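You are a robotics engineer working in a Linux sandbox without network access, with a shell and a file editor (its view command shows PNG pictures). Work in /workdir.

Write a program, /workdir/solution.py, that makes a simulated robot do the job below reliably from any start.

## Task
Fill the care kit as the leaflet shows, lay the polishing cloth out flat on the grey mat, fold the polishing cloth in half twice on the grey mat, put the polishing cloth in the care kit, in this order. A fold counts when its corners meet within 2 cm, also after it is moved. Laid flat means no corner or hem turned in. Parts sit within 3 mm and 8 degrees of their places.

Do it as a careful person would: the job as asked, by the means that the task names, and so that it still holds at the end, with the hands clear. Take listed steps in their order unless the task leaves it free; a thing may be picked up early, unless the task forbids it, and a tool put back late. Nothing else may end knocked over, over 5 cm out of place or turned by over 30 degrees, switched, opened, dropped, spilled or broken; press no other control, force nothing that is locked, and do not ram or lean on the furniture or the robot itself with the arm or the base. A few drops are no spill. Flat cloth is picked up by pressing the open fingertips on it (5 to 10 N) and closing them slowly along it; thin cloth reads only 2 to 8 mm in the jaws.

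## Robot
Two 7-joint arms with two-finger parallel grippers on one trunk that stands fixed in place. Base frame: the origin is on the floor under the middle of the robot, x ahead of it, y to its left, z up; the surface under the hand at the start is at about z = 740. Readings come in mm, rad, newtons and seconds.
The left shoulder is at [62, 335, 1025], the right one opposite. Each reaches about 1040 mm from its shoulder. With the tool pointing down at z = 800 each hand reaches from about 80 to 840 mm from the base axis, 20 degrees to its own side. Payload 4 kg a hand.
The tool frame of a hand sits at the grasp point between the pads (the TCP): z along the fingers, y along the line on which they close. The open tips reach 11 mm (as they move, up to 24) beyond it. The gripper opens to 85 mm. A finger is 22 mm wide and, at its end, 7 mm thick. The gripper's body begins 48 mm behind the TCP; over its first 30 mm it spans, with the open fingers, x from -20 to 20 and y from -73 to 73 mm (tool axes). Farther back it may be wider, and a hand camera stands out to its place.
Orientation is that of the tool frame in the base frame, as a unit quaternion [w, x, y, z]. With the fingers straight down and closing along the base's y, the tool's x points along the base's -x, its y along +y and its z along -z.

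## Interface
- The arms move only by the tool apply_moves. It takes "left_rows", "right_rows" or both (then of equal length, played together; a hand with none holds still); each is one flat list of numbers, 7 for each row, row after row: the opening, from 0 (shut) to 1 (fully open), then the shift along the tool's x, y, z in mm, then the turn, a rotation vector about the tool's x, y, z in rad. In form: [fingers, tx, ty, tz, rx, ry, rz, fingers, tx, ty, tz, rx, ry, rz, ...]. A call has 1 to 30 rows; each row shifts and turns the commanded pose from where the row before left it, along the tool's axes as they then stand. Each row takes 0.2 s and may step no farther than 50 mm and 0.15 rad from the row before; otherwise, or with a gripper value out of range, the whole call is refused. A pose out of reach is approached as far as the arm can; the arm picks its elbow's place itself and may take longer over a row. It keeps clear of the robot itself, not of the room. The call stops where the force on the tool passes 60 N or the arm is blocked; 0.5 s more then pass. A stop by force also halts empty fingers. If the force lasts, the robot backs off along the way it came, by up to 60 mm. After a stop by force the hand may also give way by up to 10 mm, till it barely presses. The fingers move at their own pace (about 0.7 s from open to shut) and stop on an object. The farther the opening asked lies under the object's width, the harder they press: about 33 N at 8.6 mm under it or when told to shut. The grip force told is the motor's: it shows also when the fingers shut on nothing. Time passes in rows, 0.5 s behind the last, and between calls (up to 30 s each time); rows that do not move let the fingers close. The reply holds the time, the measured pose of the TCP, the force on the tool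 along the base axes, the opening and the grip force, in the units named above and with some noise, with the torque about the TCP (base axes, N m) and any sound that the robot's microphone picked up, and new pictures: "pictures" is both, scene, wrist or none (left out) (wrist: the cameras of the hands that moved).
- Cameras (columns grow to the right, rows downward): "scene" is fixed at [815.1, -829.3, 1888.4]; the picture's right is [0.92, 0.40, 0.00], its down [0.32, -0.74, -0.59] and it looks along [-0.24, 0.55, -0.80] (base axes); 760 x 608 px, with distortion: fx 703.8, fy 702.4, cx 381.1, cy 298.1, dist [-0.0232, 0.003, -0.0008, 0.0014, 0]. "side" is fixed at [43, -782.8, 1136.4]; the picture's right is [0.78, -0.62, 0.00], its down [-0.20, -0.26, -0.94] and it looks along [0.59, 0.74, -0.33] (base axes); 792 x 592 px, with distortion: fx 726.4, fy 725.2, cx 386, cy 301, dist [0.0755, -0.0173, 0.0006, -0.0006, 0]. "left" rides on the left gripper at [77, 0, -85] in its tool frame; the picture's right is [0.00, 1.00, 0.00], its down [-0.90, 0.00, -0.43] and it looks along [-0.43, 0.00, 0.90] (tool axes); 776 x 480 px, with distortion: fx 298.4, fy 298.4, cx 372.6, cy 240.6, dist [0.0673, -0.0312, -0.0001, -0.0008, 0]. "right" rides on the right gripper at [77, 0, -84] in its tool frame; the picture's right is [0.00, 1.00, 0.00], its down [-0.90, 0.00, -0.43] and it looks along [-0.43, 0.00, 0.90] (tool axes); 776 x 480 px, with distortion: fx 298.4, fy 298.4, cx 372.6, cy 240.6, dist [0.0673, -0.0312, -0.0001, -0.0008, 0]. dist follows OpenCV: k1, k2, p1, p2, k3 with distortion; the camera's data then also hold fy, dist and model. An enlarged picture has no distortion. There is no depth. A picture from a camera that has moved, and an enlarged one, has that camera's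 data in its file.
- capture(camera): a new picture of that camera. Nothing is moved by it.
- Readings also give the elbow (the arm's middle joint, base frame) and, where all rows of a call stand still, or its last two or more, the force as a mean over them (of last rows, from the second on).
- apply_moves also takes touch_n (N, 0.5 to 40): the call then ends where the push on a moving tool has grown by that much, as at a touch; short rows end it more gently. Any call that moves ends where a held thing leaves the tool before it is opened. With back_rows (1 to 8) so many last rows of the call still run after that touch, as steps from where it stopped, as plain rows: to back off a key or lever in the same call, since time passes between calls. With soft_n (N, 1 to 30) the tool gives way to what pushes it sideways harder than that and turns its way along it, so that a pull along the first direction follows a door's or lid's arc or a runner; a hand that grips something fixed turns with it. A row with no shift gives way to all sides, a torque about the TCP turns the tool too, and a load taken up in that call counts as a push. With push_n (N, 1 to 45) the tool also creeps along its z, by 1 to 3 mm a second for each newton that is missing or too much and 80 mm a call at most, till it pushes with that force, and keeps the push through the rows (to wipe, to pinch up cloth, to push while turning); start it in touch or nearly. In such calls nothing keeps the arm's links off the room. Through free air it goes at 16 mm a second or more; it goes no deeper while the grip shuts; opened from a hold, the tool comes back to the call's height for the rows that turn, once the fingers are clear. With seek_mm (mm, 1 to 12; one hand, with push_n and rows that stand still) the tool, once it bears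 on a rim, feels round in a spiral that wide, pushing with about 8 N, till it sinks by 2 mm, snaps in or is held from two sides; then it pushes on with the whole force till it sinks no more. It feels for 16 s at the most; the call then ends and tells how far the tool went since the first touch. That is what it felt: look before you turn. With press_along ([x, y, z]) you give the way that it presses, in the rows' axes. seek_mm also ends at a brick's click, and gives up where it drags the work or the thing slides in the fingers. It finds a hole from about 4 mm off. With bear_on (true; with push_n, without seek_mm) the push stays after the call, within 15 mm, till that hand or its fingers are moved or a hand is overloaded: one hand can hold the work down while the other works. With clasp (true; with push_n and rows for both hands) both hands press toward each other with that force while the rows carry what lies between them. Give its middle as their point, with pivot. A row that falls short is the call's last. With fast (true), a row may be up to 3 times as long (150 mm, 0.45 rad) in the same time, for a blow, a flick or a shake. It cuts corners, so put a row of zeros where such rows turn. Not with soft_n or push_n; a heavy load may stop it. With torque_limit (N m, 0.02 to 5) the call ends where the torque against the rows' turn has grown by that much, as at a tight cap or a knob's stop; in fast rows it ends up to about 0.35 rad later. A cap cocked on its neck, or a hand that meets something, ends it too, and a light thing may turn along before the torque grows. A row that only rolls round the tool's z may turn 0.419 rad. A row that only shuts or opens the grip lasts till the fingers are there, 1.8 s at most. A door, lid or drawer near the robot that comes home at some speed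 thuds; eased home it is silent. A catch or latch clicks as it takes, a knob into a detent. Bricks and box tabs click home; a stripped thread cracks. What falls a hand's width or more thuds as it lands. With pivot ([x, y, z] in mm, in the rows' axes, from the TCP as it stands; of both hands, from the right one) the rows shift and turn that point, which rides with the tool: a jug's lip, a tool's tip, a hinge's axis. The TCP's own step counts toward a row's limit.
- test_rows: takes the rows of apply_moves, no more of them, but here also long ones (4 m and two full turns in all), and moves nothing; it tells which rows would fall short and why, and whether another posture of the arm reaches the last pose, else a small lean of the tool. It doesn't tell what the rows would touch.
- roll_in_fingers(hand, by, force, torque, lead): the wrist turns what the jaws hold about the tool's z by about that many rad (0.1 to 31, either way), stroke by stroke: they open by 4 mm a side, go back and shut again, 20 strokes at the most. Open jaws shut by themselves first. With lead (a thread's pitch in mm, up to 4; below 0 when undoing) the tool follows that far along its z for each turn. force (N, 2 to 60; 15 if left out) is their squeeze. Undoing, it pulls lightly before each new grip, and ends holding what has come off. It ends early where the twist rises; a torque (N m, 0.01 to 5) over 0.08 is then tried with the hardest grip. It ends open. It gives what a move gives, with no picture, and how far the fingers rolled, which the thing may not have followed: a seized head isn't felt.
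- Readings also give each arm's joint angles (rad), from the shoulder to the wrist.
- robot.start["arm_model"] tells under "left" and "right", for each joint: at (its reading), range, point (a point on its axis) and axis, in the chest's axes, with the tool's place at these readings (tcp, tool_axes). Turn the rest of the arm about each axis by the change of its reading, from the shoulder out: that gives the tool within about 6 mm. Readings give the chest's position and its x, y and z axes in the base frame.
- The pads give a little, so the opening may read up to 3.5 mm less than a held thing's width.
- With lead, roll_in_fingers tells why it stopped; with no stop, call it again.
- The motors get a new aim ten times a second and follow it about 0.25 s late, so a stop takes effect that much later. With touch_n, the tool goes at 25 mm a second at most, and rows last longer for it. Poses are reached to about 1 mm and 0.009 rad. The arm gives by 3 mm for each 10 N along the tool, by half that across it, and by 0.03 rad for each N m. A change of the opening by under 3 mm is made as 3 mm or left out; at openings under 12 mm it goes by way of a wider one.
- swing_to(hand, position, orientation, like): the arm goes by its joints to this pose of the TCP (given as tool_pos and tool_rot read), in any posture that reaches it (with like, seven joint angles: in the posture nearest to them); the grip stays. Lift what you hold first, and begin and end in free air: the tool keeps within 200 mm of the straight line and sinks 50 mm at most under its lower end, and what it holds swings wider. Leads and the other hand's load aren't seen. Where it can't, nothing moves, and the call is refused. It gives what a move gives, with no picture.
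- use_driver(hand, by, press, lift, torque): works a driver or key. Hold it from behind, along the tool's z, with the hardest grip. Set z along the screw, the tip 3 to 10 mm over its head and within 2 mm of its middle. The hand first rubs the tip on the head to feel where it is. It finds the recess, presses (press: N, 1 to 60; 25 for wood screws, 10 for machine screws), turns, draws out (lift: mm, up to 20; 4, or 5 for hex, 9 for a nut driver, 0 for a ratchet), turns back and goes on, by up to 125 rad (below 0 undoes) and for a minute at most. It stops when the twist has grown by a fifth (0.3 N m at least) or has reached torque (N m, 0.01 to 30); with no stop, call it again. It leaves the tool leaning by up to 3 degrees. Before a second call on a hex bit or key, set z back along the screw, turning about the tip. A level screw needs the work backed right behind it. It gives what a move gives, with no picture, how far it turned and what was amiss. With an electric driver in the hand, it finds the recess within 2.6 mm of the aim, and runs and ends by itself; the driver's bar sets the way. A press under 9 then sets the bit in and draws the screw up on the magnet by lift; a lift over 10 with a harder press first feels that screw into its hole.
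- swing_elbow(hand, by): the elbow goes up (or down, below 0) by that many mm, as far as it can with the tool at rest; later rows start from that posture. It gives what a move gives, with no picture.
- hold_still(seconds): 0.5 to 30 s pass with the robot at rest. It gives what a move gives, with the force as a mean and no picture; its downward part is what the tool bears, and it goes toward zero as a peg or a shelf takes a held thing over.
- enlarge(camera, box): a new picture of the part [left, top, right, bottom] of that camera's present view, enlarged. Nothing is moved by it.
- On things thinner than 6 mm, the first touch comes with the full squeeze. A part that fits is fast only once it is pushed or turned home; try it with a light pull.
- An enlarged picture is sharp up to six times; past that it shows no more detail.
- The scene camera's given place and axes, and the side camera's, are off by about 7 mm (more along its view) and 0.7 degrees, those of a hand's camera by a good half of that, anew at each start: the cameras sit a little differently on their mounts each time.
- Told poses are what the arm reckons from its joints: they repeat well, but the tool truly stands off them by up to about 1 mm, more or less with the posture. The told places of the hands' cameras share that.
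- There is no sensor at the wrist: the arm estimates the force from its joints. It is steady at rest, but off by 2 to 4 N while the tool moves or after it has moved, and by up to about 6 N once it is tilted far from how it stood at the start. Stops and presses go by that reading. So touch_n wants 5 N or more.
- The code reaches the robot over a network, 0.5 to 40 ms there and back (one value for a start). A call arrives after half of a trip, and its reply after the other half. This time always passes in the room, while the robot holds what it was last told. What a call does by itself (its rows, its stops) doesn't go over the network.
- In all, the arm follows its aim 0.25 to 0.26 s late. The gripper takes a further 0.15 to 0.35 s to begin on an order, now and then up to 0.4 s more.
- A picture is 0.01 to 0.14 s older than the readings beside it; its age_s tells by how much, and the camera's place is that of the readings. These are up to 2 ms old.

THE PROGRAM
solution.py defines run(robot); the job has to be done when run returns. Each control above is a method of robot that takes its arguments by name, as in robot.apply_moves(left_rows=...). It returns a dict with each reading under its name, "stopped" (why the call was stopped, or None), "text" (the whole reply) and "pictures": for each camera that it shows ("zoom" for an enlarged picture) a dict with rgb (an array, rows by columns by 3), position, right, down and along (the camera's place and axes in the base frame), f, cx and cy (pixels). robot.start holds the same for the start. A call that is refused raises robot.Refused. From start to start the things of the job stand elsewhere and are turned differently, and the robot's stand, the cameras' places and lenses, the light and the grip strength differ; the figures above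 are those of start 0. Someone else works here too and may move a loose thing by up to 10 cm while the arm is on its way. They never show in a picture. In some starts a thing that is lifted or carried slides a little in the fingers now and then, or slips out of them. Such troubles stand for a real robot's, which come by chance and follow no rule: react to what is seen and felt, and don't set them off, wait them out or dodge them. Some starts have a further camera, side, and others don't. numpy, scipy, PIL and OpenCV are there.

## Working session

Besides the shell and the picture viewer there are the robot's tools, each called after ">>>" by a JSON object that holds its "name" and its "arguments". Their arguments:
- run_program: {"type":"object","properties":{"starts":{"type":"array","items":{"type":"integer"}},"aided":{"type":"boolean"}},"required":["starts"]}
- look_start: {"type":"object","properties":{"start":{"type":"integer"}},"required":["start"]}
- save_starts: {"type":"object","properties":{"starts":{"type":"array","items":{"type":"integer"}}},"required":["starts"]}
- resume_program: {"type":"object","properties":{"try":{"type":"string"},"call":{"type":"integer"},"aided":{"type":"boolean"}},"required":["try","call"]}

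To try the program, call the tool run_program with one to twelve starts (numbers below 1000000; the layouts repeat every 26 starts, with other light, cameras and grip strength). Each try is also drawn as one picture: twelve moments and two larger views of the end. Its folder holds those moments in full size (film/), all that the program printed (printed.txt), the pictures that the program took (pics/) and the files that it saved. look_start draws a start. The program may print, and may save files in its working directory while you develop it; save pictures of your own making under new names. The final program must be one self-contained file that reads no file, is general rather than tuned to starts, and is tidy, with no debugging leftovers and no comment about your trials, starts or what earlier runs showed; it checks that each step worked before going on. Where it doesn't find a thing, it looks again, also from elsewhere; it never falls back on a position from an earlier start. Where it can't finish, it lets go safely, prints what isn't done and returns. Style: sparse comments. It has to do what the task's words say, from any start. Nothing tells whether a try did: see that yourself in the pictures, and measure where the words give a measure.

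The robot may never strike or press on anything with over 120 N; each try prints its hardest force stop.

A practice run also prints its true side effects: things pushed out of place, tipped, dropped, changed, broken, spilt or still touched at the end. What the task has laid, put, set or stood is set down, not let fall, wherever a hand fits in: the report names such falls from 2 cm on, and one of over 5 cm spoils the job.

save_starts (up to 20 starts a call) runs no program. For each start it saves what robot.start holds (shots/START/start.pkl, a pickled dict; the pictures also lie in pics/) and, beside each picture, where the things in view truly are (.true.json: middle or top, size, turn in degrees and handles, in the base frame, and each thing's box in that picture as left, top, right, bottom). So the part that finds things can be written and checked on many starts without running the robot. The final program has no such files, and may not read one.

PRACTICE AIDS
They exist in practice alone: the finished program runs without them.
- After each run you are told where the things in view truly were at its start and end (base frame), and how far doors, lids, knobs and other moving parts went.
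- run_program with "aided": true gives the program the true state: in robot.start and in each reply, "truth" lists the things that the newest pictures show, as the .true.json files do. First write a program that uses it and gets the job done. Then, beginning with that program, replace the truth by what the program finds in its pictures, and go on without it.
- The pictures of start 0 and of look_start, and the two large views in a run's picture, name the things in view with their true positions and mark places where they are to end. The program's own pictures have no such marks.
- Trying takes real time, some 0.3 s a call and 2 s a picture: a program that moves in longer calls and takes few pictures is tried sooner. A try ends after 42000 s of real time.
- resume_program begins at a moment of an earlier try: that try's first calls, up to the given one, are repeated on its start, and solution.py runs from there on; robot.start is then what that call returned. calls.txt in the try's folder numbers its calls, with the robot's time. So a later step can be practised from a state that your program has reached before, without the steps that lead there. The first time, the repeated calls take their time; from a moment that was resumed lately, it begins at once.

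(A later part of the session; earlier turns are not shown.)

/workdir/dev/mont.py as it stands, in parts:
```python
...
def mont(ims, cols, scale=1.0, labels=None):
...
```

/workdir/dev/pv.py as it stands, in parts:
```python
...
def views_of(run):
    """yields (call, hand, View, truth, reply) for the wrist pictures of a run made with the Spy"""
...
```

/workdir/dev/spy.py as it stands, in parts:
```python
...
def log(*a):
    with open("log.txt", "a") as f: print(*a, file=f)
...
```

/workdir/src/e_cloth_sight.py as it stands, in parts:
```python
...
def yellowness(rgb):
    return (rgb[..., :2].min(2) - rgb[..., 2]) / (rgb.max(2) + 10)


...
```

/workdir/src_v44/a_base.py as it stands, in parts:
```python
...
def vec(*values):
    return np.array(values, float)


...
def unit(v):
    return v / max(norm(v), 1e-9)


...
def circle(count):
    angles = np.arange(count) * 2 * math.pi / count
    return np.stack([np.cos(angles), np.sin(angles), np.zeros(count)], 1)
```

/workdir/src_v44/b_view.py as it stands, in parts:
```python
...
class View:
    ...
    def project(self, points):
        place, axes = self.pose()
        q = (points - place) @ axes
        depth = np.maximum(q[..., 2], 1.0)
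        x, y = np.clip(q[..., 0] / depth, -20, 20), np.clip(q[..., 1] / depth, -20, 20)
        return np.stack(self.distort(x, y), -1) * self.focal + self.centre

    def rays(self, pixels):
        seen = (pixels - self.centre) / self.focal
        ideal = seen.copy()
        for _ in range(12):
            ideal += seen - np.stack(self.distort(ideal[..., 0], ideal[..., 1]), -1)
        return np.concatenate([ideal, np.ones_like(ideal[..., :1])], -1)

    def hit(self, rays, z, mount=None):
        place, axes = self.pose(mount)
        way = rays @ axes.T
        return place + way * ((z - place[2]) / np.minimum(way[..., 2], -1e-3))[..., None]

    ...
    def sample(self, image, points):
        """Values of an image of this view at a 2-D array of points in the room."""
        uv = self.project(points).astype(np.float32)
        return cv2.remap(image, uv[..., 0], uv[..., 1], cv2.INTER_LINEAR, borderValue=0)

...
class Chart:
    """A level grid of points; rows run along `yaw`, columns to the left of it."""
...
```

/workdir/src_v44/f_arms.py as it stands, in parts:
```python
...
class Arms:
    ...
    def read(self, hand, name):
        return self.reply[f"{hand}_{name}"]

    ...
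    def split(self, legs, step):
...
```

```bash
cd /workdir; cat > dev/tv.py <<'EOF'
# top views:  python dev/tv.py cols scale half run:call,call ...   (call '*' = all looks)
import sys; exec(open('/workdir/dev/pv.py').read())
ims=[];lab=[]; half=int(sys.argv[3])
for arg in sys.argv[4:]:
    run,calls=arg.split(':'); run=glob.glob(f'/workdir/runs/{run[:3]}_start{run[4:]}*')[0]; V=list(views_of(run))
    calls=[int(c) for c in re.findall(r'\[(\d+)\] see',open(run+'/log.txt').read())] if calls=='*' else [int(c) for c in calls.split(',')]
    for c in calls:
        vs=[v for n,h,v,T,r in V if n==c]; T=[T for n,h,v,T,r in V if n==c][0]; m=T['grey mat_top']['top'] if half>200 else T['polishing cloth']['centre']
        ch=Chart(vec(m[0],m[1],742 if half>200 else m[2]),(half,half),half/230)
        v=vs[-1]; im=np.uint8(np.clip(v.sample(v.rgb,ch.points),0,255))[::-1,::-1,::-1].copy()
        if len(vs)>1:
            cl=v.sample(v.clear,ch.points)[::-1,::-1]<.5; im[cl]=np.uint8(np.clip(vs[0].sample(vs[0].rgb,ch.points),0,255))[::-1,::-1,::-1][cl]
        for i,p in enumerate(T['polishing cloth']['own_corners']):
            q=v.hit(v.rays(v.project(vec(*p))),ch.origin[2]); u=(ch.origin+2*half-q)[:2]/ch.cell
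            cv2.circle(im,(int(u[1]),int(u[0])),3,((0,0,255),(0,160,0),(255,0,0),(255,0,255))[i],1)
        ims.append(im); lab.append(f"{run.split('start')[1]}/{c}")
cv2.imwrite('/workdir/view/z.png',mont(ims,int(sys.argv[1]),float(sys.argv[2]),lab))
EOF
python dev/tv.py 5 0.68 230 045_338:*
```

```text
(no output)
```

View /workdir/view/z.png

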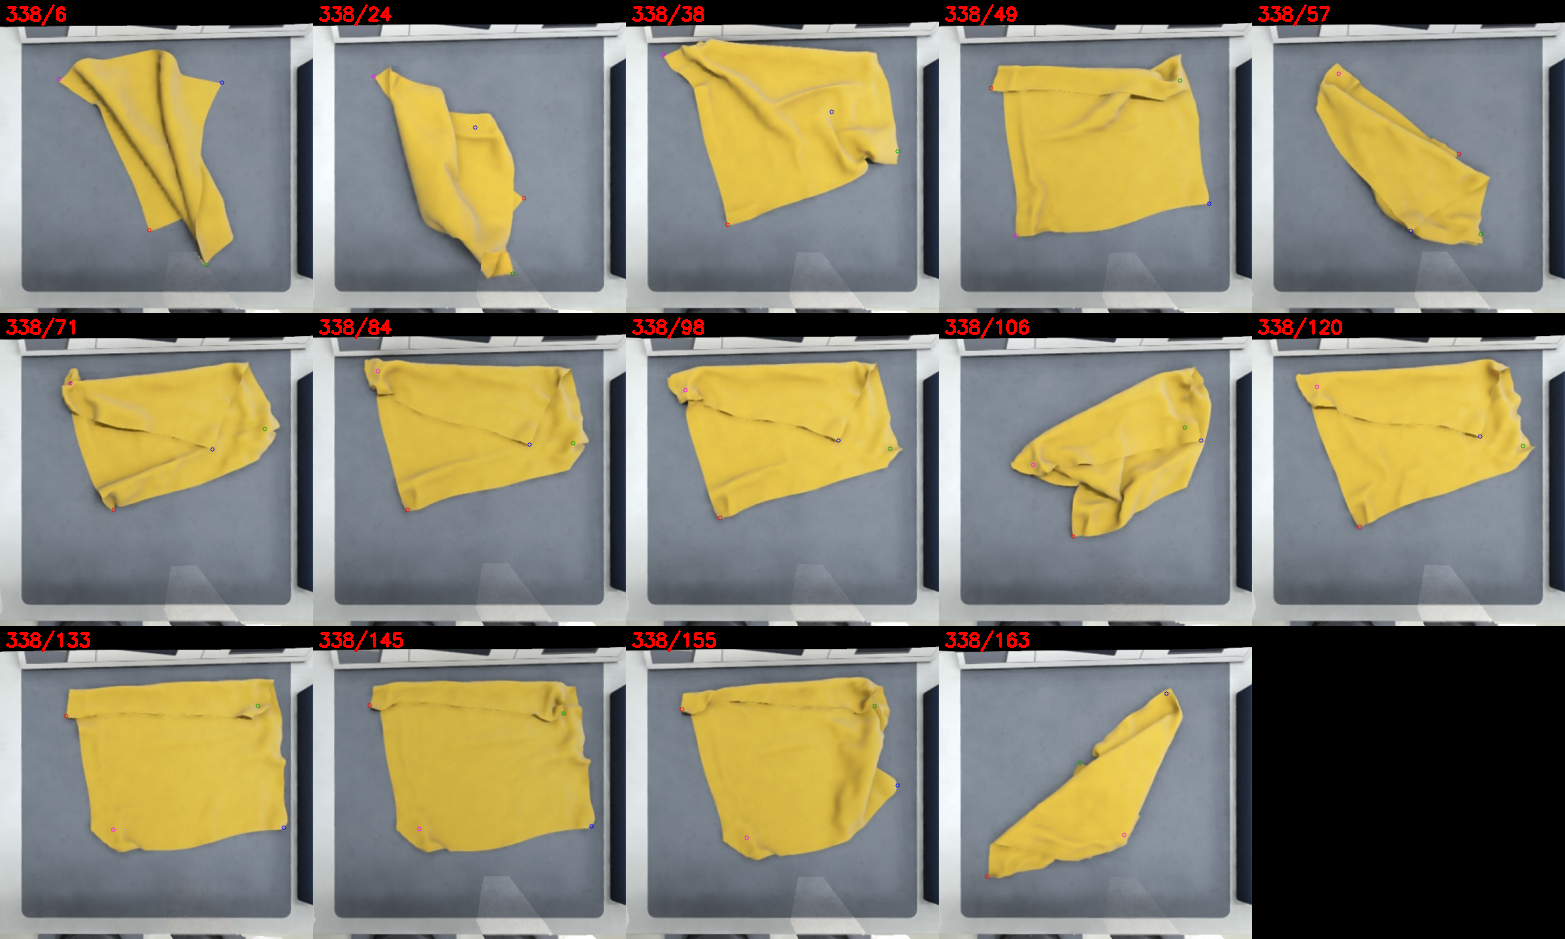

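```bash
cd /workdir; for s in 357 360; do echo == $s; grep -v "^cal\|reached\|flatten" runs/045_start$s/log.txt | cut -c1-125 | sed 's/ open=.*//' ; done; python dev/tv.py 6 0.56 230 045_357:*
```

```text
== 357
  [6] see A=0.418 L=[341, 56, 292, 155] tips=[117, 81, 124, 89, 98, 76] T [[565, 168], [521, 91], [788, 74], [782, 315]] open
[6] t=28.6 spread
   pinch 38 l=2.0/41 r=2.4/5
  [16] see A=0.917 L=[279, 291, 281, 290] tips=[87, 115, 89, 95] T [[523, 241], [516, -54], [791, -39], [801, 246]]
[16] t=62.7 tug
  [18] see A=0.949 L=[295, 297, 288, 288] tips=[91, 89, 87] T [[504, 246], [501, -56], [791, -39], [800, 238]]
[18] t=68.9 tug
  [20] see A=0.955 L=[295, 298, 289, 294] tips=[92, 120, 88, 86] T [[506, 243], [508, -58], [796, -46], [802, 242]]
[20] t=76.3 spread
   pinch 38 l=2.0/12 r=2.0/4
  [34] see A=0.856 L=[254, 292, 257, 285] tips=[122, 101, 101, 104] T [[759, 248], [764, -50], [536, -38], [544, 255]]
[34] t=103.0 tug
  [36] see A=0.866 L=[259, 289, 257, 293] tips=[119, 102, 88, 106] T [[782, 248], [782, -51], [555, -42], [559, 251]]
[36] t=110.5 spread
   pinch 38 l=2.4/13 r=2.4/40
  [49] see A=0.847 L=[256, 289, 252, 287] tips=[116, 105, 94, 106] T [[779, 227], [781, -69], [560, -63], [556, 228]]
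[49] t=137.3 tug
  [51] see A=0.867 L=[254, 291, 257, 293] tips=[120, 105, 95, 103] T [[802, 231], [801, -68], [576, -61], [576, 232]]
[51] t=145.2 spread
   pinch 38 l=2.9/9 r=2.0/7
  [65] see A=0.857 L=[254, 290, 259, 285] tips=[117, 92, 106, 103] T [[777, 231], [768, -56], [547, -49], [557, 244]]
[65] t=173.6 tug
  [67] see A=0.871 L=[257, 291, 258, 290] tips=[121, 95, 107, 104] T [[800, 237], [789, -58], [568, -55], [573, 238]]
[67] t=181.5 spread
   pinch 38 l=2.9/4 r=2.4/7
  [75] see A=0.836 L=[242, 291, 251, 284] tips=[120, 97, 121, 89, 104] T [[770, 236], [767, -52], [553, -59], [558, 234]] ope
[75] t=203.6 tug
  [77] see A=0.865 L=[262, 291, 259, 291] tips=[117, 95, 113, 93, 101] T [[795, 242], [788, -52], [569, -70], [559, 224]] ope
[77] t=211.7 spread
   pinch 38 l=2.4/20 r=2.0/41
  [91] see A=0.829 L=[244, 291, 256, 285] tips=[116, 95, 114, 79, 104] T [[776, 257], [787, -35], [568, -62], [559, 231]] ope
[91] t=239.3 spread
   pinch 38 l=2.0/41 r=1.5/41
  [105] see A=0.857 L=[250, 291, 246, 289] tips=[117, 109, 113, 120, 102] T [[782, 240], [773, -50], [557, -58], [562, 236]] 
[105] t=274.2 tug
  [107] see A=0.877 L=[260, 291, 262, 292] tips=[116, 104, 109, 104] T [[801, 242], [794, -55], [561, -53], [571, 241]]
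[107] t=282.1 spread
   pinch 38 l=2.0/41 r=2.9/7
  [121] see A=0.843 L=[245, 291, 263, 282] tips=[118, 96, 112, 89, 105] T [[774, 255], [785, -39], [552, -50], [559, 244]] op
[121] t=311.0 tug
  [123] see A=0.882 L=[265, 291, 268, 289] tips=[117, 94, 112, 105, 103] T [[797, 261], [805, -38], [567, -54], [557, 240]] o
[123] t=318.9 tug
  [125] see A=0.858 L=[259, 291, 252, 295] tips=[120, 101, 86, 101] T [[817, 265], [823, -34], [585, -51], [574, 243]]
[125] t=327.0 spread
   pinch 38 l=2.4/7 r=2.9/7
  [139] see A=0.838 L=[257, 291, 255, 276] tips=[117, 98, 72, 104] T [[788, 236], [797, -51], [572, -88], [543, 203]]
[139] t=361.8 tug
  [141] see A=0.890 L=[271, 291, 262, 292] tips=[117, 96, 86, 102] T [[798, 242], [815, -56], [579, -87], [546, 206]]
[141] t=369.7 tug
  [143] see A=0.897 L=[273, 295, 269, 291] tips=[114, 96, 92, 99] T [[778, 236], [792, -63], [554, -91], [525, 205]]
[143] t=376.2 spread
   pinch 38 l=4.8/8 r=2.9/7
  [157] see A=0.882 L=[266, 293, 253, 289] tips=[116, 121, 92, 101] T [[789, 240], [771, -50], [543, -60], [541, 235]]
[157] t=405.6 tug
  [159] see A=0.892 L=[271, 294, 254, 291] tips=[117, 120, 97, 98] T [[809, 242], [792, -53], [563, -66], [557, 231]]
TROUBLE Enough()
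[159] t=413.4 trouble | l p=[546.8, 204.3, 999.9] F=[-0.3, 0.8, -0.4] w=85.1 gf=0.0 | r p=[546.1, -24.8, 999.7] F=[-1.2, 0.2,
== 360
  [6] see A=0.419 L=[343, 55, 299, 142] tips=[78, 120, 84, 88, 97] T [[516, 57], [458, -13], [721, -75], [754, 164]]
[6] t=32.3 spread
   pinch 38 l=2.5/23 r=2.2/8
  [17] see A=0.845 L=[279, 290, 262, 254] tips=[85, 101, 99, 97] T [[522, 138], [550, -155], [813, -143], [802, 112]]
[17] t=62.1 tug
  [19] see A=0.903 L=[284, 289, 284, 262] tips=[85, 101, 110, 98] T [[534, 139], [549, -155], [836, -134], [821, 130]]
[19] t=70.0 tug
  [21] see A=0.909 L=[282, 288, 286, 263] tips=[85, 105, 107, 99] T [[546, 150], [556, -143], [850, -115], [832, 147]]
[21] t=77.6 spread
   pinch 38 l=2.5/8 r=1.4/23
  [34] see A=0.783 L=[229, 280, 244, 280] tips=[111, 88, 118, 92] T [[765, 90], [765, -157], [566, -149], [570, 134]]
[34] t=104.2 spread
   pinch 38 l=2.9/4 r=0.0/19
   MISHAP Slipped('a corner was missed')
[36] t=114.6 put_down
  [43] see A=0.276 L=[298, 48, 301, 53] tips=[112, 119, 83, 88, 86] T [[656, 42], [632, -145], [615, -37], [774, 139]]
[43] t=134.4 shake_out
   pinch 31 l=4.0/6 r=85.3/0
  [51] see A=0.322 L=[251, 109, 260, 64] tips=[95, 104, 93, 121, 117] T [[795, 110], [606, -42], [570, -70], [724, -76]] open
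[51] t=164.7 spread
   pinch 38 l=6.1/8 r=2.9/4
  [64] see A=0.352 L=[164, 248, 62, 267] tips=[105, 103, 110, 97, 117, 96] T [[801, 125], [749, -96], [789, -154], [660, 56]]
[64] t=199.7 shake_out
   pinch 35 l=85.0/0 r=3.6/5
  [72] see A=0.290 L=[191, 145, 204, 69] tips=[109, 126, 90, 104, 126] T [[796, -82], [592, -66], [629, 4], [741, -7]]
[72] t=226.4 shake_out
   pinch 38 l=85.0/0 r=6.5/14
  [80] see A=0.318 L=[154, 331, 22, 239] tips=[100, 85] T [[822, -117], [647, 39], [541, 24], [668, 11]]
[80] t=254.0 shake_out
   pinch 38 l=4.0/5 r=85.3/0
  [88] see A=0.418 L=[240, 152, 256, 132] tips=[54, 125, 85] T [[610, -132], [747, 38], [801, 94], [620, -28]]
[88] t=284.4 shake_out
   pinch 29 l=85.3/0 r=6.8/17
  [96] see A=0.243 L=[71, 243, 61, 255] tips=[108, 95, 70, 104] T [[745, -137], [653, 24], [647, 73], [635, 7]]
[96] t=308.2 spread
    <97> left hand out of reach, approached as far as the arm can: row 5 (row 5: the arm would meet the other arm; short by 9
    <98> left hand out of reach, approached as far as the arm can: row 1 (row 1: the arm would meet the other arm; short by 1
    <99> left hand out of reach, approached as far as the arm can: row 1 (row 1: the arm would meet the other arm; short by 1
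    <100> left hand out of reach, approached as far as the arm can: row 1 (row 1: the arm would meet the other arm; short by 
    <101> left hand out of reach, approached as far as the arm can: row 1 (row 1: the arm would meet the other arm; short by 
    <102> left hand out of reach, approached as far as the arm can: row 1 (row 1: the arm would meet the other arm; short by 
    <103> left hand out of reach, approached as far as the arm can: row 1 (row 1: the arm would meet the other arm; short by 
   MISHAP Blocked('a pose is out of reach')
[103] t=315.0 put_down
  [106] see A=0.243 L=[71, 243, 60, 255] tips=[107, 95, 69, 104] T [[745, -137], [653, 24], [647, 73], [635, 7]]
[106] t=319.3 spread
    <107> left hand out of reach, approached as far as the arm can: row 6 (row 6: the arm would meet the other arm; short by 
    <108> left hand out of reach, approached as far as the arm can: row 1 (row 1: the arm would meet the other arm; short by 
    <109> left hand out of reach, approached as far as the arm can: row 1 (row 1: the arm would meet the other arm; short by 
    <110> left hand out of reach, approached as far as the arm can: row 1 (row 1: the arm would meet the other arm; short by 
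    <111> left hand out of reach, approached as far as the arm can: row 1 (row 1: the arm would meet the other arm; short by 
    <112> left hand out of reach, approached as far as the arm can: row 1 (row 1: the arm would meet the other arm; short by 
    <113> left hand out of reach, approached as far as the arm can: row 1 (row 1: the arm would meet the other arm; short by 
   MISHAP Blocked('a pose is out of reach')
[113] t=330.9 put_down
  [118] see A=0.239 L=[69, 244, 56, 257] tips=[111, 96, 69, 105] T [[745, -137], [653, 24], [647, 73], [635, 7]]
[118] t=341.5 spread
    <119> left hand out of reach, approached as far as the arm can: row 6 (row 6: the arm would meet the other arm; short by 
    <120> left hand out of reach, approached as far as the arm can: row 1 (row 1: the arm would meet the other arm; short by 
    <121> left hand out of reach, approached as far as the arm can: row 2 (row 2: the arm would meet the other arm; short by 
    <122> left hand out of reach, approached as far as the arm can: row 1 (row 1: the arm would meet the other arm; short by 
    <123> left hand out of reach, approached as far as the arm can: row 1 (row 1: the arm would meet the other arm; short by 
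    <124> left hand out of reach, approached as far as the arm can: row 1 (row 1: the arm would meet the other arm; short by 
    <125> left hand out of reach, approached as far as the arm can: row 1 (row 1: the arm would meet the other arm; short by 
   MISHAP Blocked('a pose is out of reach')
[125] t=350.1 put_down
  [128] see A=0.244 L=[70, 243, 62, 254] tips=[108, 96, 68, 105] T [[745, -137], [653, 24], [647, 73], [635, 7]]
[128] t=354.7 spread
    <129> left hand out of reach, approached as far as the arm can: row 6 (row 6: the arm would meet the other arm; short by 
    <130> left hand out of reach, approached as far as the arm can: row 1 (row 1: the arm would meet the other arm; short by 
    <131> left hand out of reach, approached as far as the arm can: row 1 (row 1: the arm would meet the other arm; short by 
    <132> left hand out of reach, approached as far as the arm can: row 1 (row 1: the arm would meet the other arm; short by 
    <133> left hand out of reach, approached as far as the arm can: row 1 (row 1: the arm would meet the other arm; short by 
    <134> left hand out of reach, approached as far as the arm can: row 1 (row 1: the arm would meet the other arm; short by 
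    <135> left hand out of reach, approached as far as the arm can: row 1 (row 1: the arm would meet the other arm; short by 
   MISHAP Blocked('a pose is out of reach')
[135] t=363.4 put_down
  [138] see A=0.241 L=[69, 244, 59, 256] tips=[109, 96, 69, 104] T [[745, -137], [653, 24], [647, 73], [635, 7]]
[138] t=368.1 spread
    <139> left hand out of reach, approached as far as the arm can: row 6 (row 6: the arm would meet the other arm; short by 
    <140> left hand out of reach, approached as far as the arm can: row 1 (row 1: the arm would meet the other arm; short by 
    <141> left hand out of reach, approached as far as the arm can: row 1 (row 1: the arm would meet the other arm; short by 
    <142> left hand out of reach, approached as far as the arm can: row 1 (row 1: the arm would meet the other arm; short by 
    <143> left hand out of reach, approached as far as the arm can: row 1 (row 1: the arm would meet the other arm; short by 
    <144> left hand out of reach, approached as far as the arm can: row 1 (row 1: the arm would meet the other arm; short by 
    <145> left hand out of reach, approached as far as the arm can: row 1 (row 1: the arm would meet the other arm; short by 
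   MISHAP Blocked('a pose is out of reach')
[145] t=375.9 put_down
  [148] see A=0.242 L=[71, 242, 59, 255] tips=[109, 96, 67, 104] T [[745, -137], [653, 24], [647, 73], [635, 7]]
[148] t=380.7 shake_out
   pinch 28 l=2.9/8 r=85.3/0
  [156] see A=0.289 L=[156, 159, 242, 131] tips=[54, 110, 120, 113] T [[548, -49], [718, 48], [700, 95], [742, 77]]
TROUBLE Enough()
[156] t=409.2 trouble | l p=[546.0, 105.9, 1000.4] F=[0.1, 0.2, 0.3] w=85.3 gf=0.1 | r p=[545.9, -123.6, 999.8] F=[2.4, 1.1, 
```

View /workdir/view/z.png

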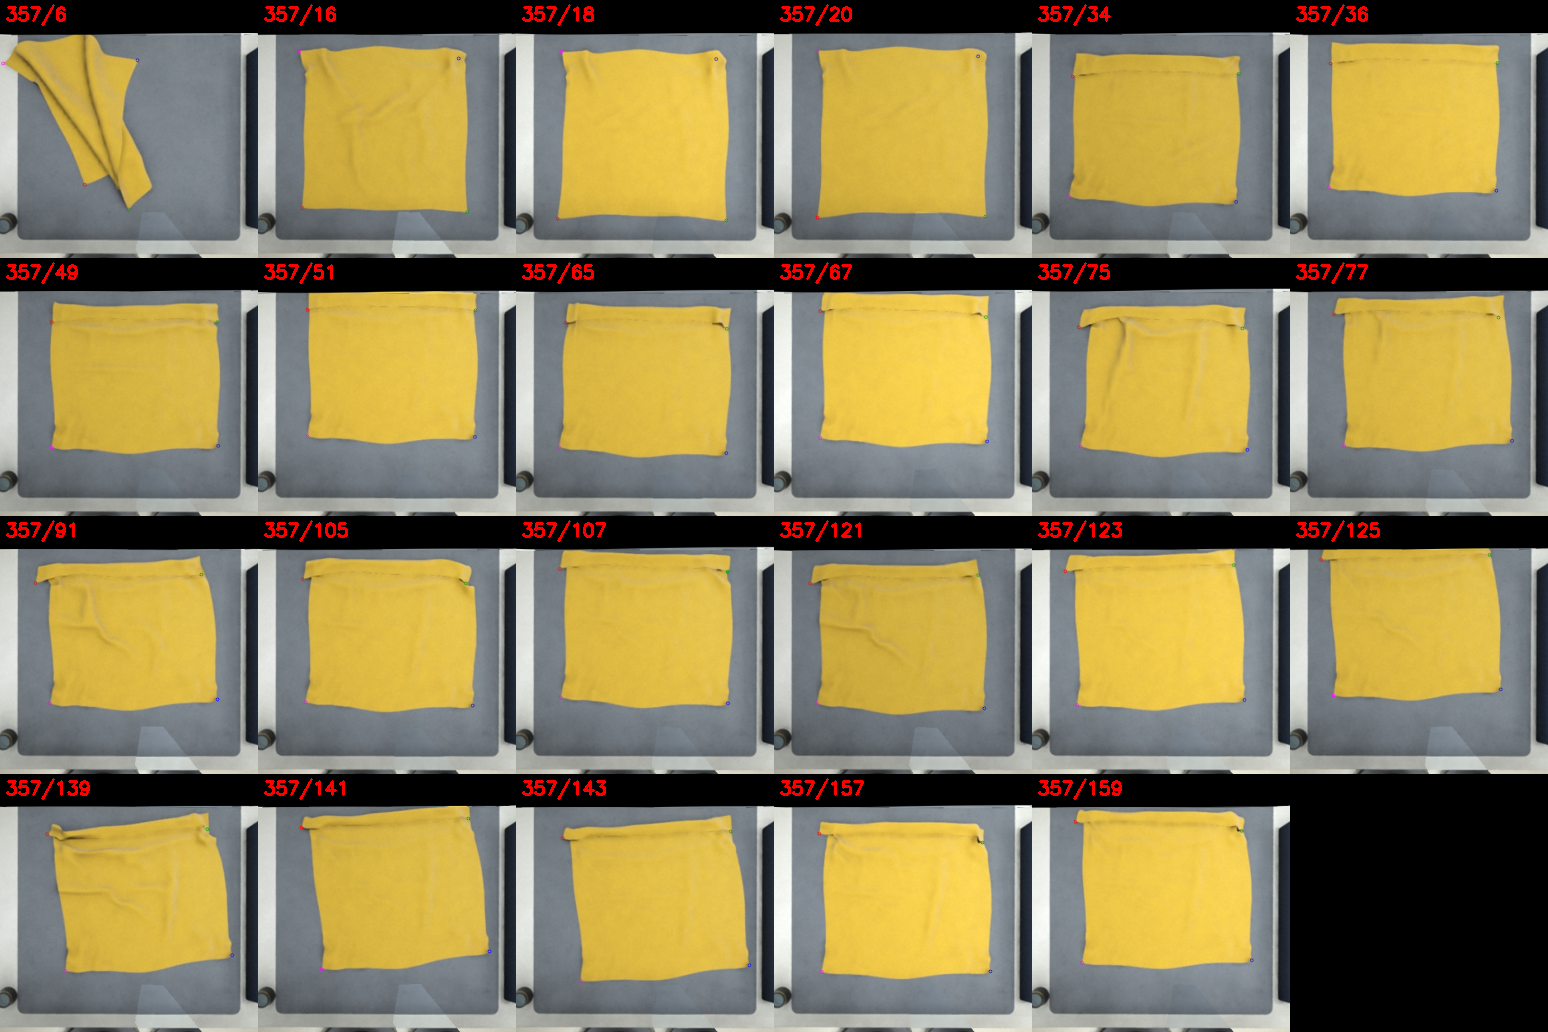

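```bash
cd /workdir; cat > dev/cz.py <<'EOF'
# corner zooms:  python dev/cz.py cols run:call:corner ...
import sys; exec(open('/workdir/dev/pv.py').read())
ims=[];lab=[];C={}
for arg in sys.argv[2:]:
    run,call,k=arg.split(':'); run=glob.glob(f'/workdir/runs/{run[:3]}_start{run[4:]}*')[0]
    V=C.setdefault(run,None) or list(views_of(run)); C[run]=V
    vs=[(v,T) for n,h,v,T,r in V if n==int(call)]; p=vec(*vs[0][1]['polishing cloth']['own_corners'][int(k)]); c=vec(*vs[0][1]['polishing cloth']['centre']); p=p+unit(c-p)*25
    for v,T in vs:
        u=v.project(p).astype(int); im=cv2.getRectSubPix(v.rgb,(100,100),(float(u[0]),float(u[1])))[...,::-1]
        g=im.max(2); m=np.median(g[yellowness(im[...,::-1])>.4]); im=np.clip(im/m*150*(g/m)[...,None]**2*(g>.7*m)[...,None]+im*(g<=.7*m)[...,None]*.5,0,255)
        ims.append(cv2.resize(np.uint8(im),None,fx=2.6,fy=2.6,interpolation=cv2.INTER_CUBIC)); lab.append(f"{run.split('start')[1]}/{call}/{k}")
cv2.imwrite('/workdir/view/z.png',mont(ims,int(sys.argv[1]),1.0,lab))
EOF
python dev/cz.py 6 045_340:15:1 045_340:42:1 045_340:129:1 045_357:16:2 045_357:20:2 045_357:34:2 045_357:20:3 045_357:34:3 045_357:123:3 045_338:133:2 045_338:133:3 045_339:21:3
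```

```text
(no output)
```

View /workdir/view/z.png

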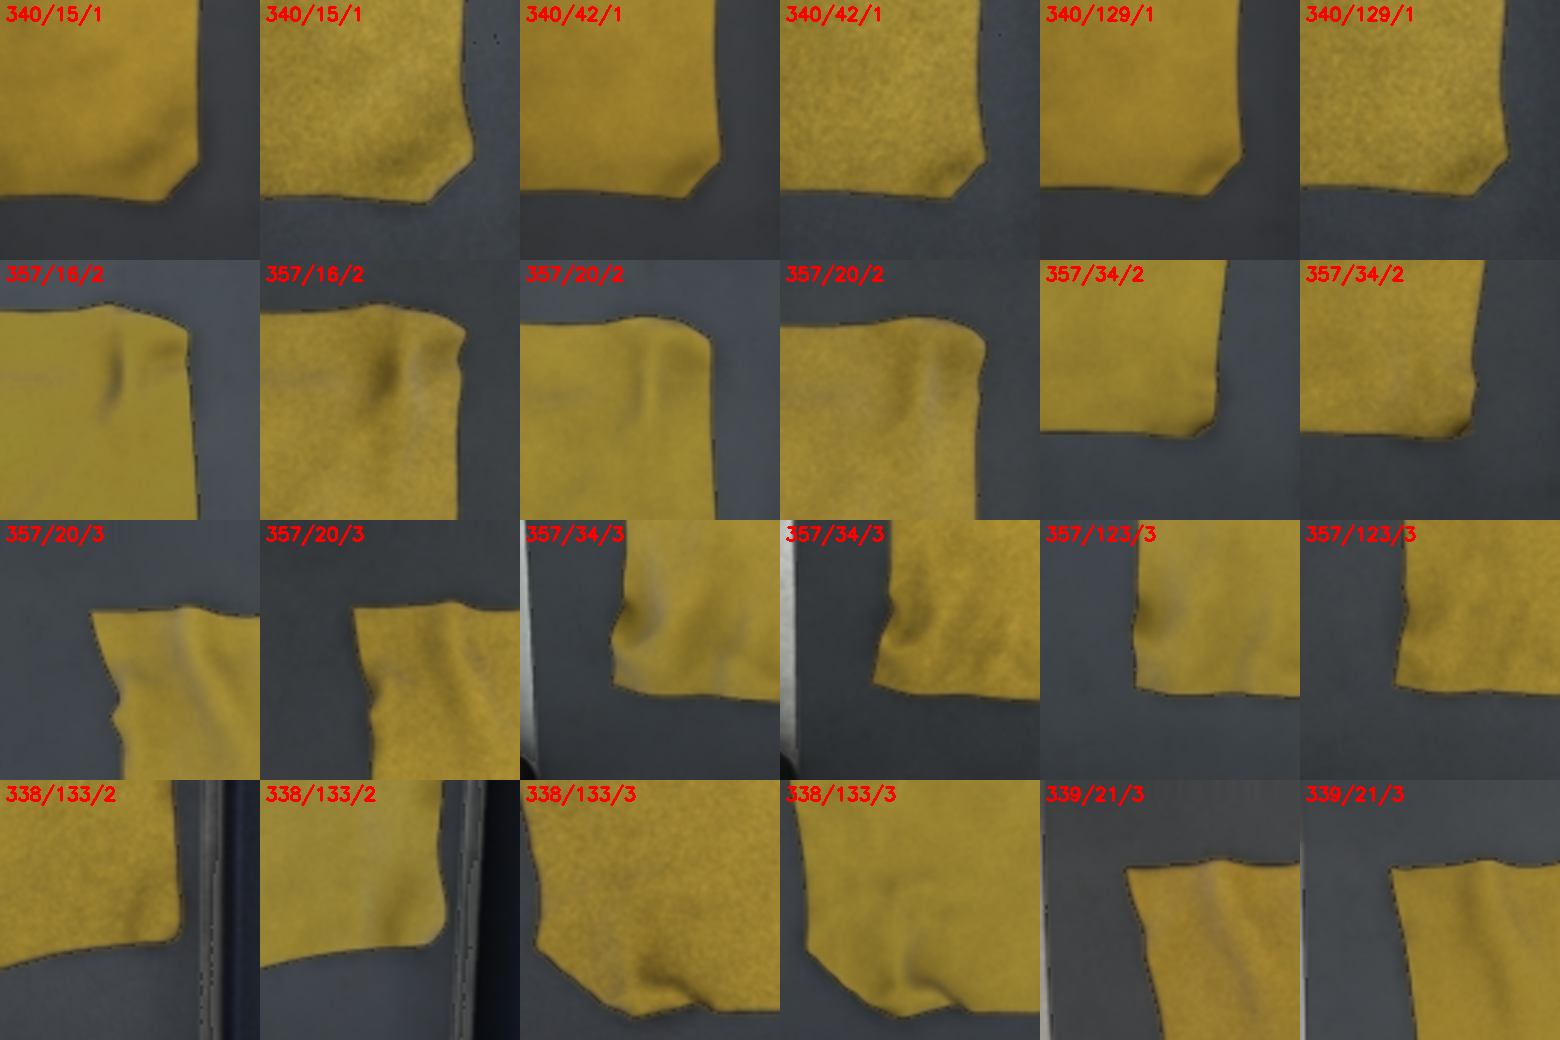

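```bash
cd /workdir; python dev/tv.py 4 0.8 120 045_345:37,48 045_346:40,51 045_353:35,46 045_339:35,46; ls runs/045_start3{39,45,46,53,40,57}/pics/000_side.png; grep -n "" runs/045_start353/calls.txt | sed -n '26,48p' | cut -c1-100
```

```text
runs/045_start339/pics/000_side.png
runs/045_start340/pics/000_side.png
runs/045_start345/pics/000_side.png
runs/045_start346/pics/000_side.png
runs/045_start353/pics/000_side.png
runs/045_start357/pics/000_side.png
26:26 92.8 s apply_moves
27:27 98.2 s apply_moves
28:28 102.6 s apply_moves
29:29 104.2 s apply_moves
30:30 107.3 s apply_moves
31:31 110.3 s apply_moves
32:32 112.0 s apply_moves
33:33 114.5 s apply_moves
34:34 118.7 s apply_moves
35:35 128.5 s swing_to
36:36 131.2 s apply_moves
37:37 132.8 s apply_moves
38:38 137.0 s apply_moves
39:39 140.9 s apply_moves
40:40 142.6 s apply_moves
41:41 145.7 s apply_moves
42:42 149.1 s apply_moves
43:43 151.6 s apply_moves
44:44 152.5 s apply_moves
45:45 156.7 s apply_moves
46:46 158.2 s apply_movesTraceback (most recent call last):
  File "/workdir/dev/tv.py", line 8, in <module>
    vs=[v for n,h,v,T,r in V if n==c]; T=[T for n,h,v,T,r in V if n==c][0]; m=T['grey mat_top']['top'] if half>200 else T['polishing cloth']['centre']
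                                         ~~~~~~~~~~~~~~~~~~~~~~~~~~~~~~^^^
IndexError: list index out of range
```

View /workdir/view/z.png

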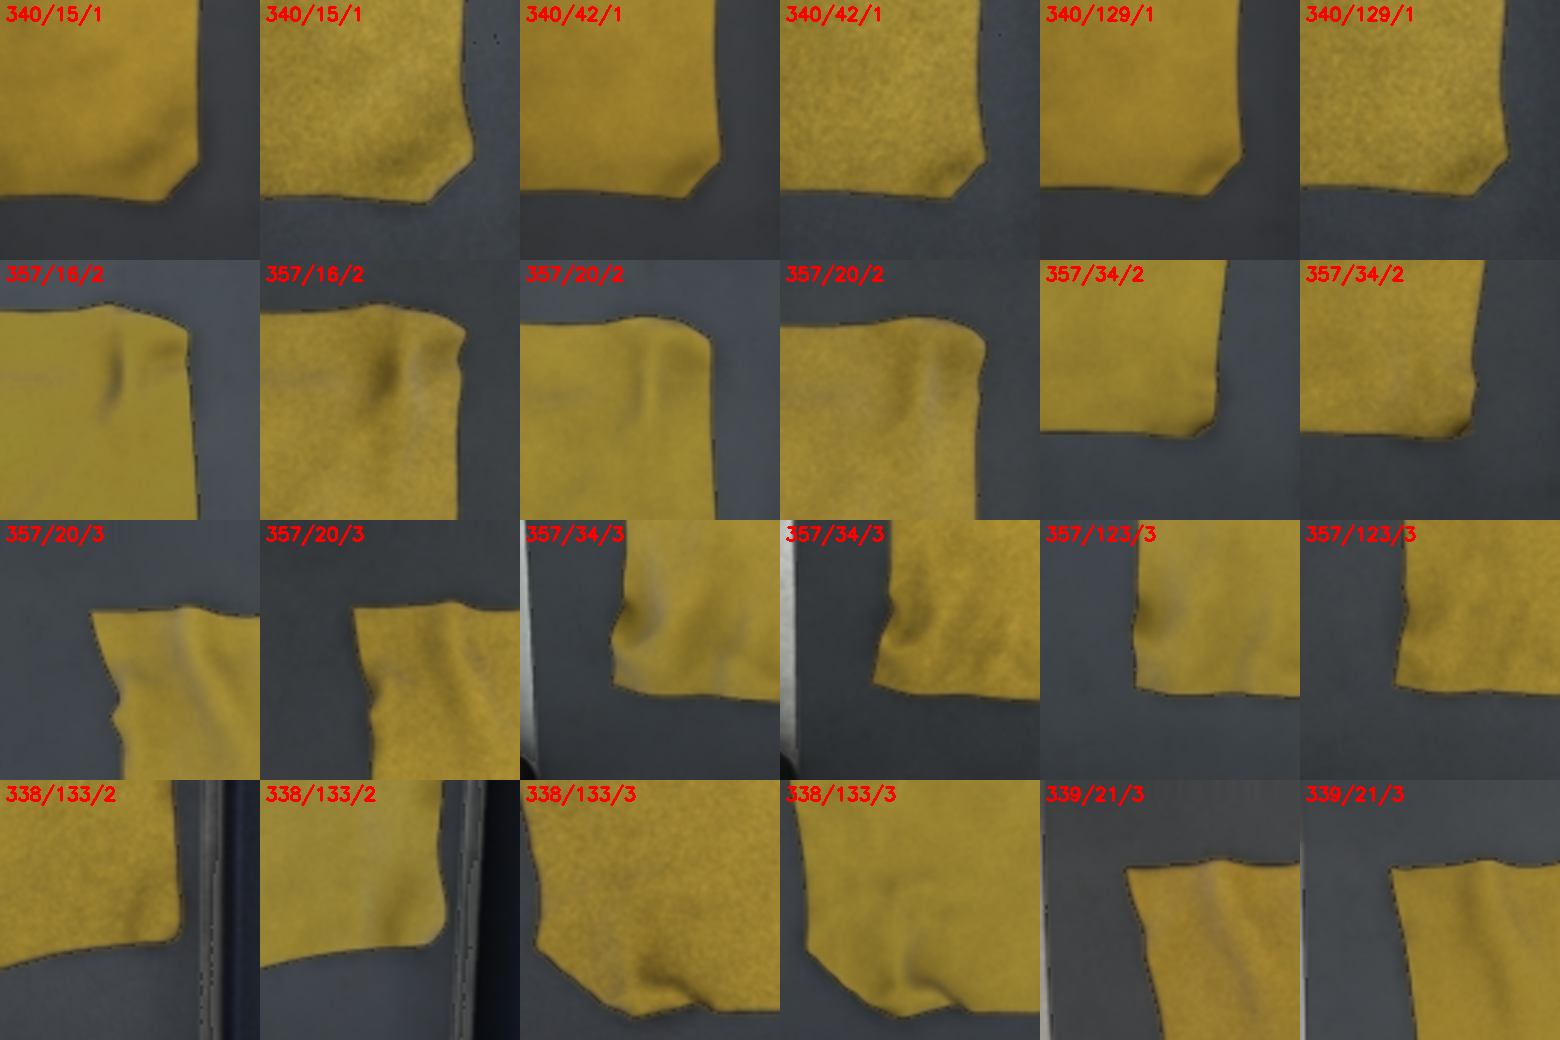

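```bash
cd /workdir; sed -i 's/^        vs=\[v for n,h,v,T,r in V if n==c\]/        c=max(x[0] for x in V if x[0]<=c); vs=[v for n,h,v,T,r in V if n==c]/' dev/tv.py; python dev/tv.py 4 0.8 120 045_345:37,48 045_346:40,51 045_353:35,46 045_339:35,46
```

```text
(no output)
```

View /workdir/view/z.png

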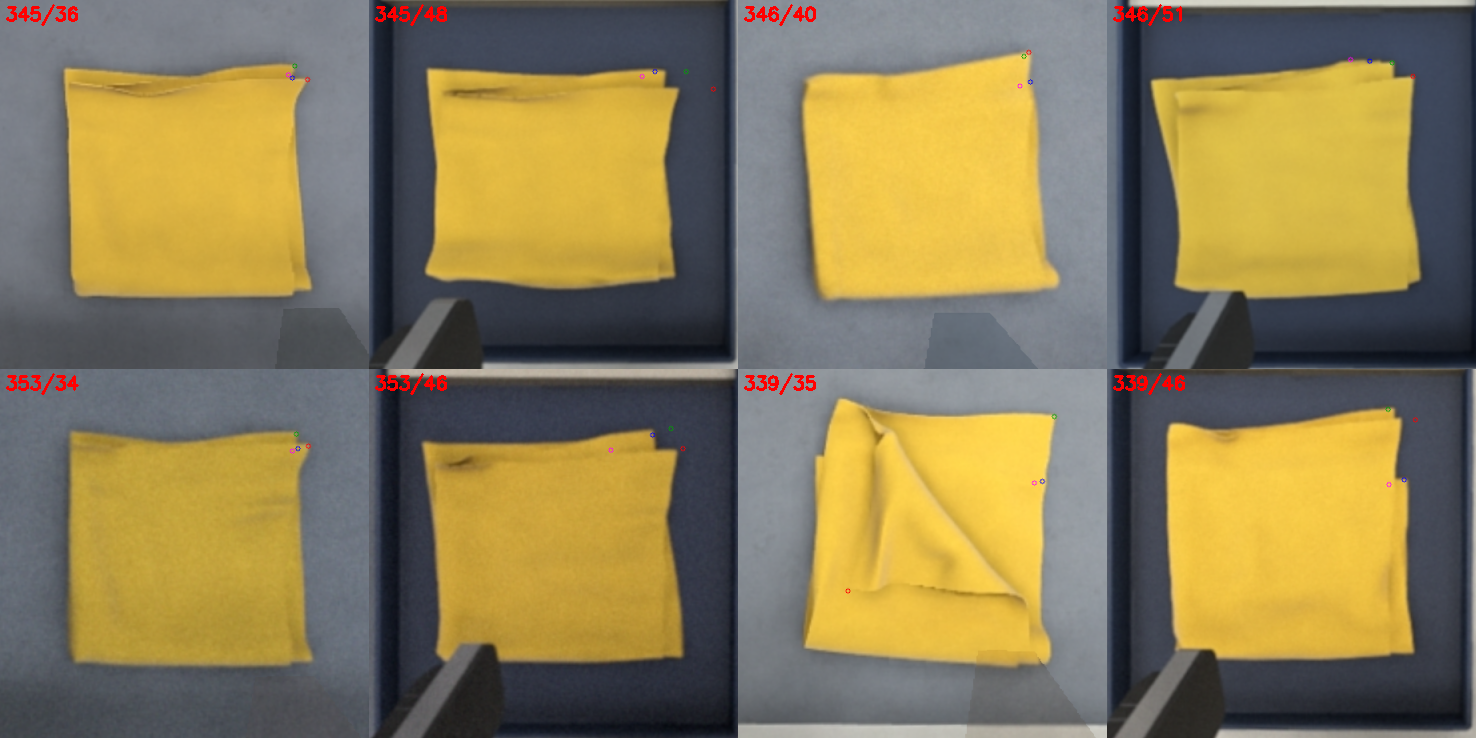

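```bash
cd /workdir; ls; ls src dev; wc -l src/*.py
```

```text
dev
pics
runs
shots
solution.py
src
src_v23
src_v25
src_v44
start0
view
dev:
core0.py
crop.py
cz.py
e1.py
e2.py
e3.py
fake.py
folds.py
ik.py
last.sh
lg.sh
mk.sh
mkr.sh
mont.py
off.py
p1.py
p2.py
p3.py
p4.py
p5.py
p6.py
pv.py
rel.py
show.sh
spy.py
sq.py
t1.py
t2.py
t3.py
t4.py
t5.py
t6.py
t7.py
t8.py
t9.py
top.py
truth.py
tv.py
undef.py
v0.py
v1.py
v2.py
w0.py
w1.py
w2.py
wc.py
x1.py
x2.py
x3.py
x4.py
x5.py
x6.py
x7.py
x8.py
x9.py
y1.py
y2.py
z1.py
z2.py
z3.py
zz.sh

src:
a_base.py
b_view.py
c_site.py
d_part_sight.py
e_cloth_sight.py
f_arms.py
g_parts.py
h_cloth.py
i_run.py
   68 src/a_base.py
   88 src/b_view.py
  150 src/c_site.py
  159 src/d_part_sight.py
   90 src/e_cloth_sight.py
  175 src/f_arms.py
  305 src/g_parts.py
  370 src/h_cloth.py
   23 src/i_run.py
 1428 total
```

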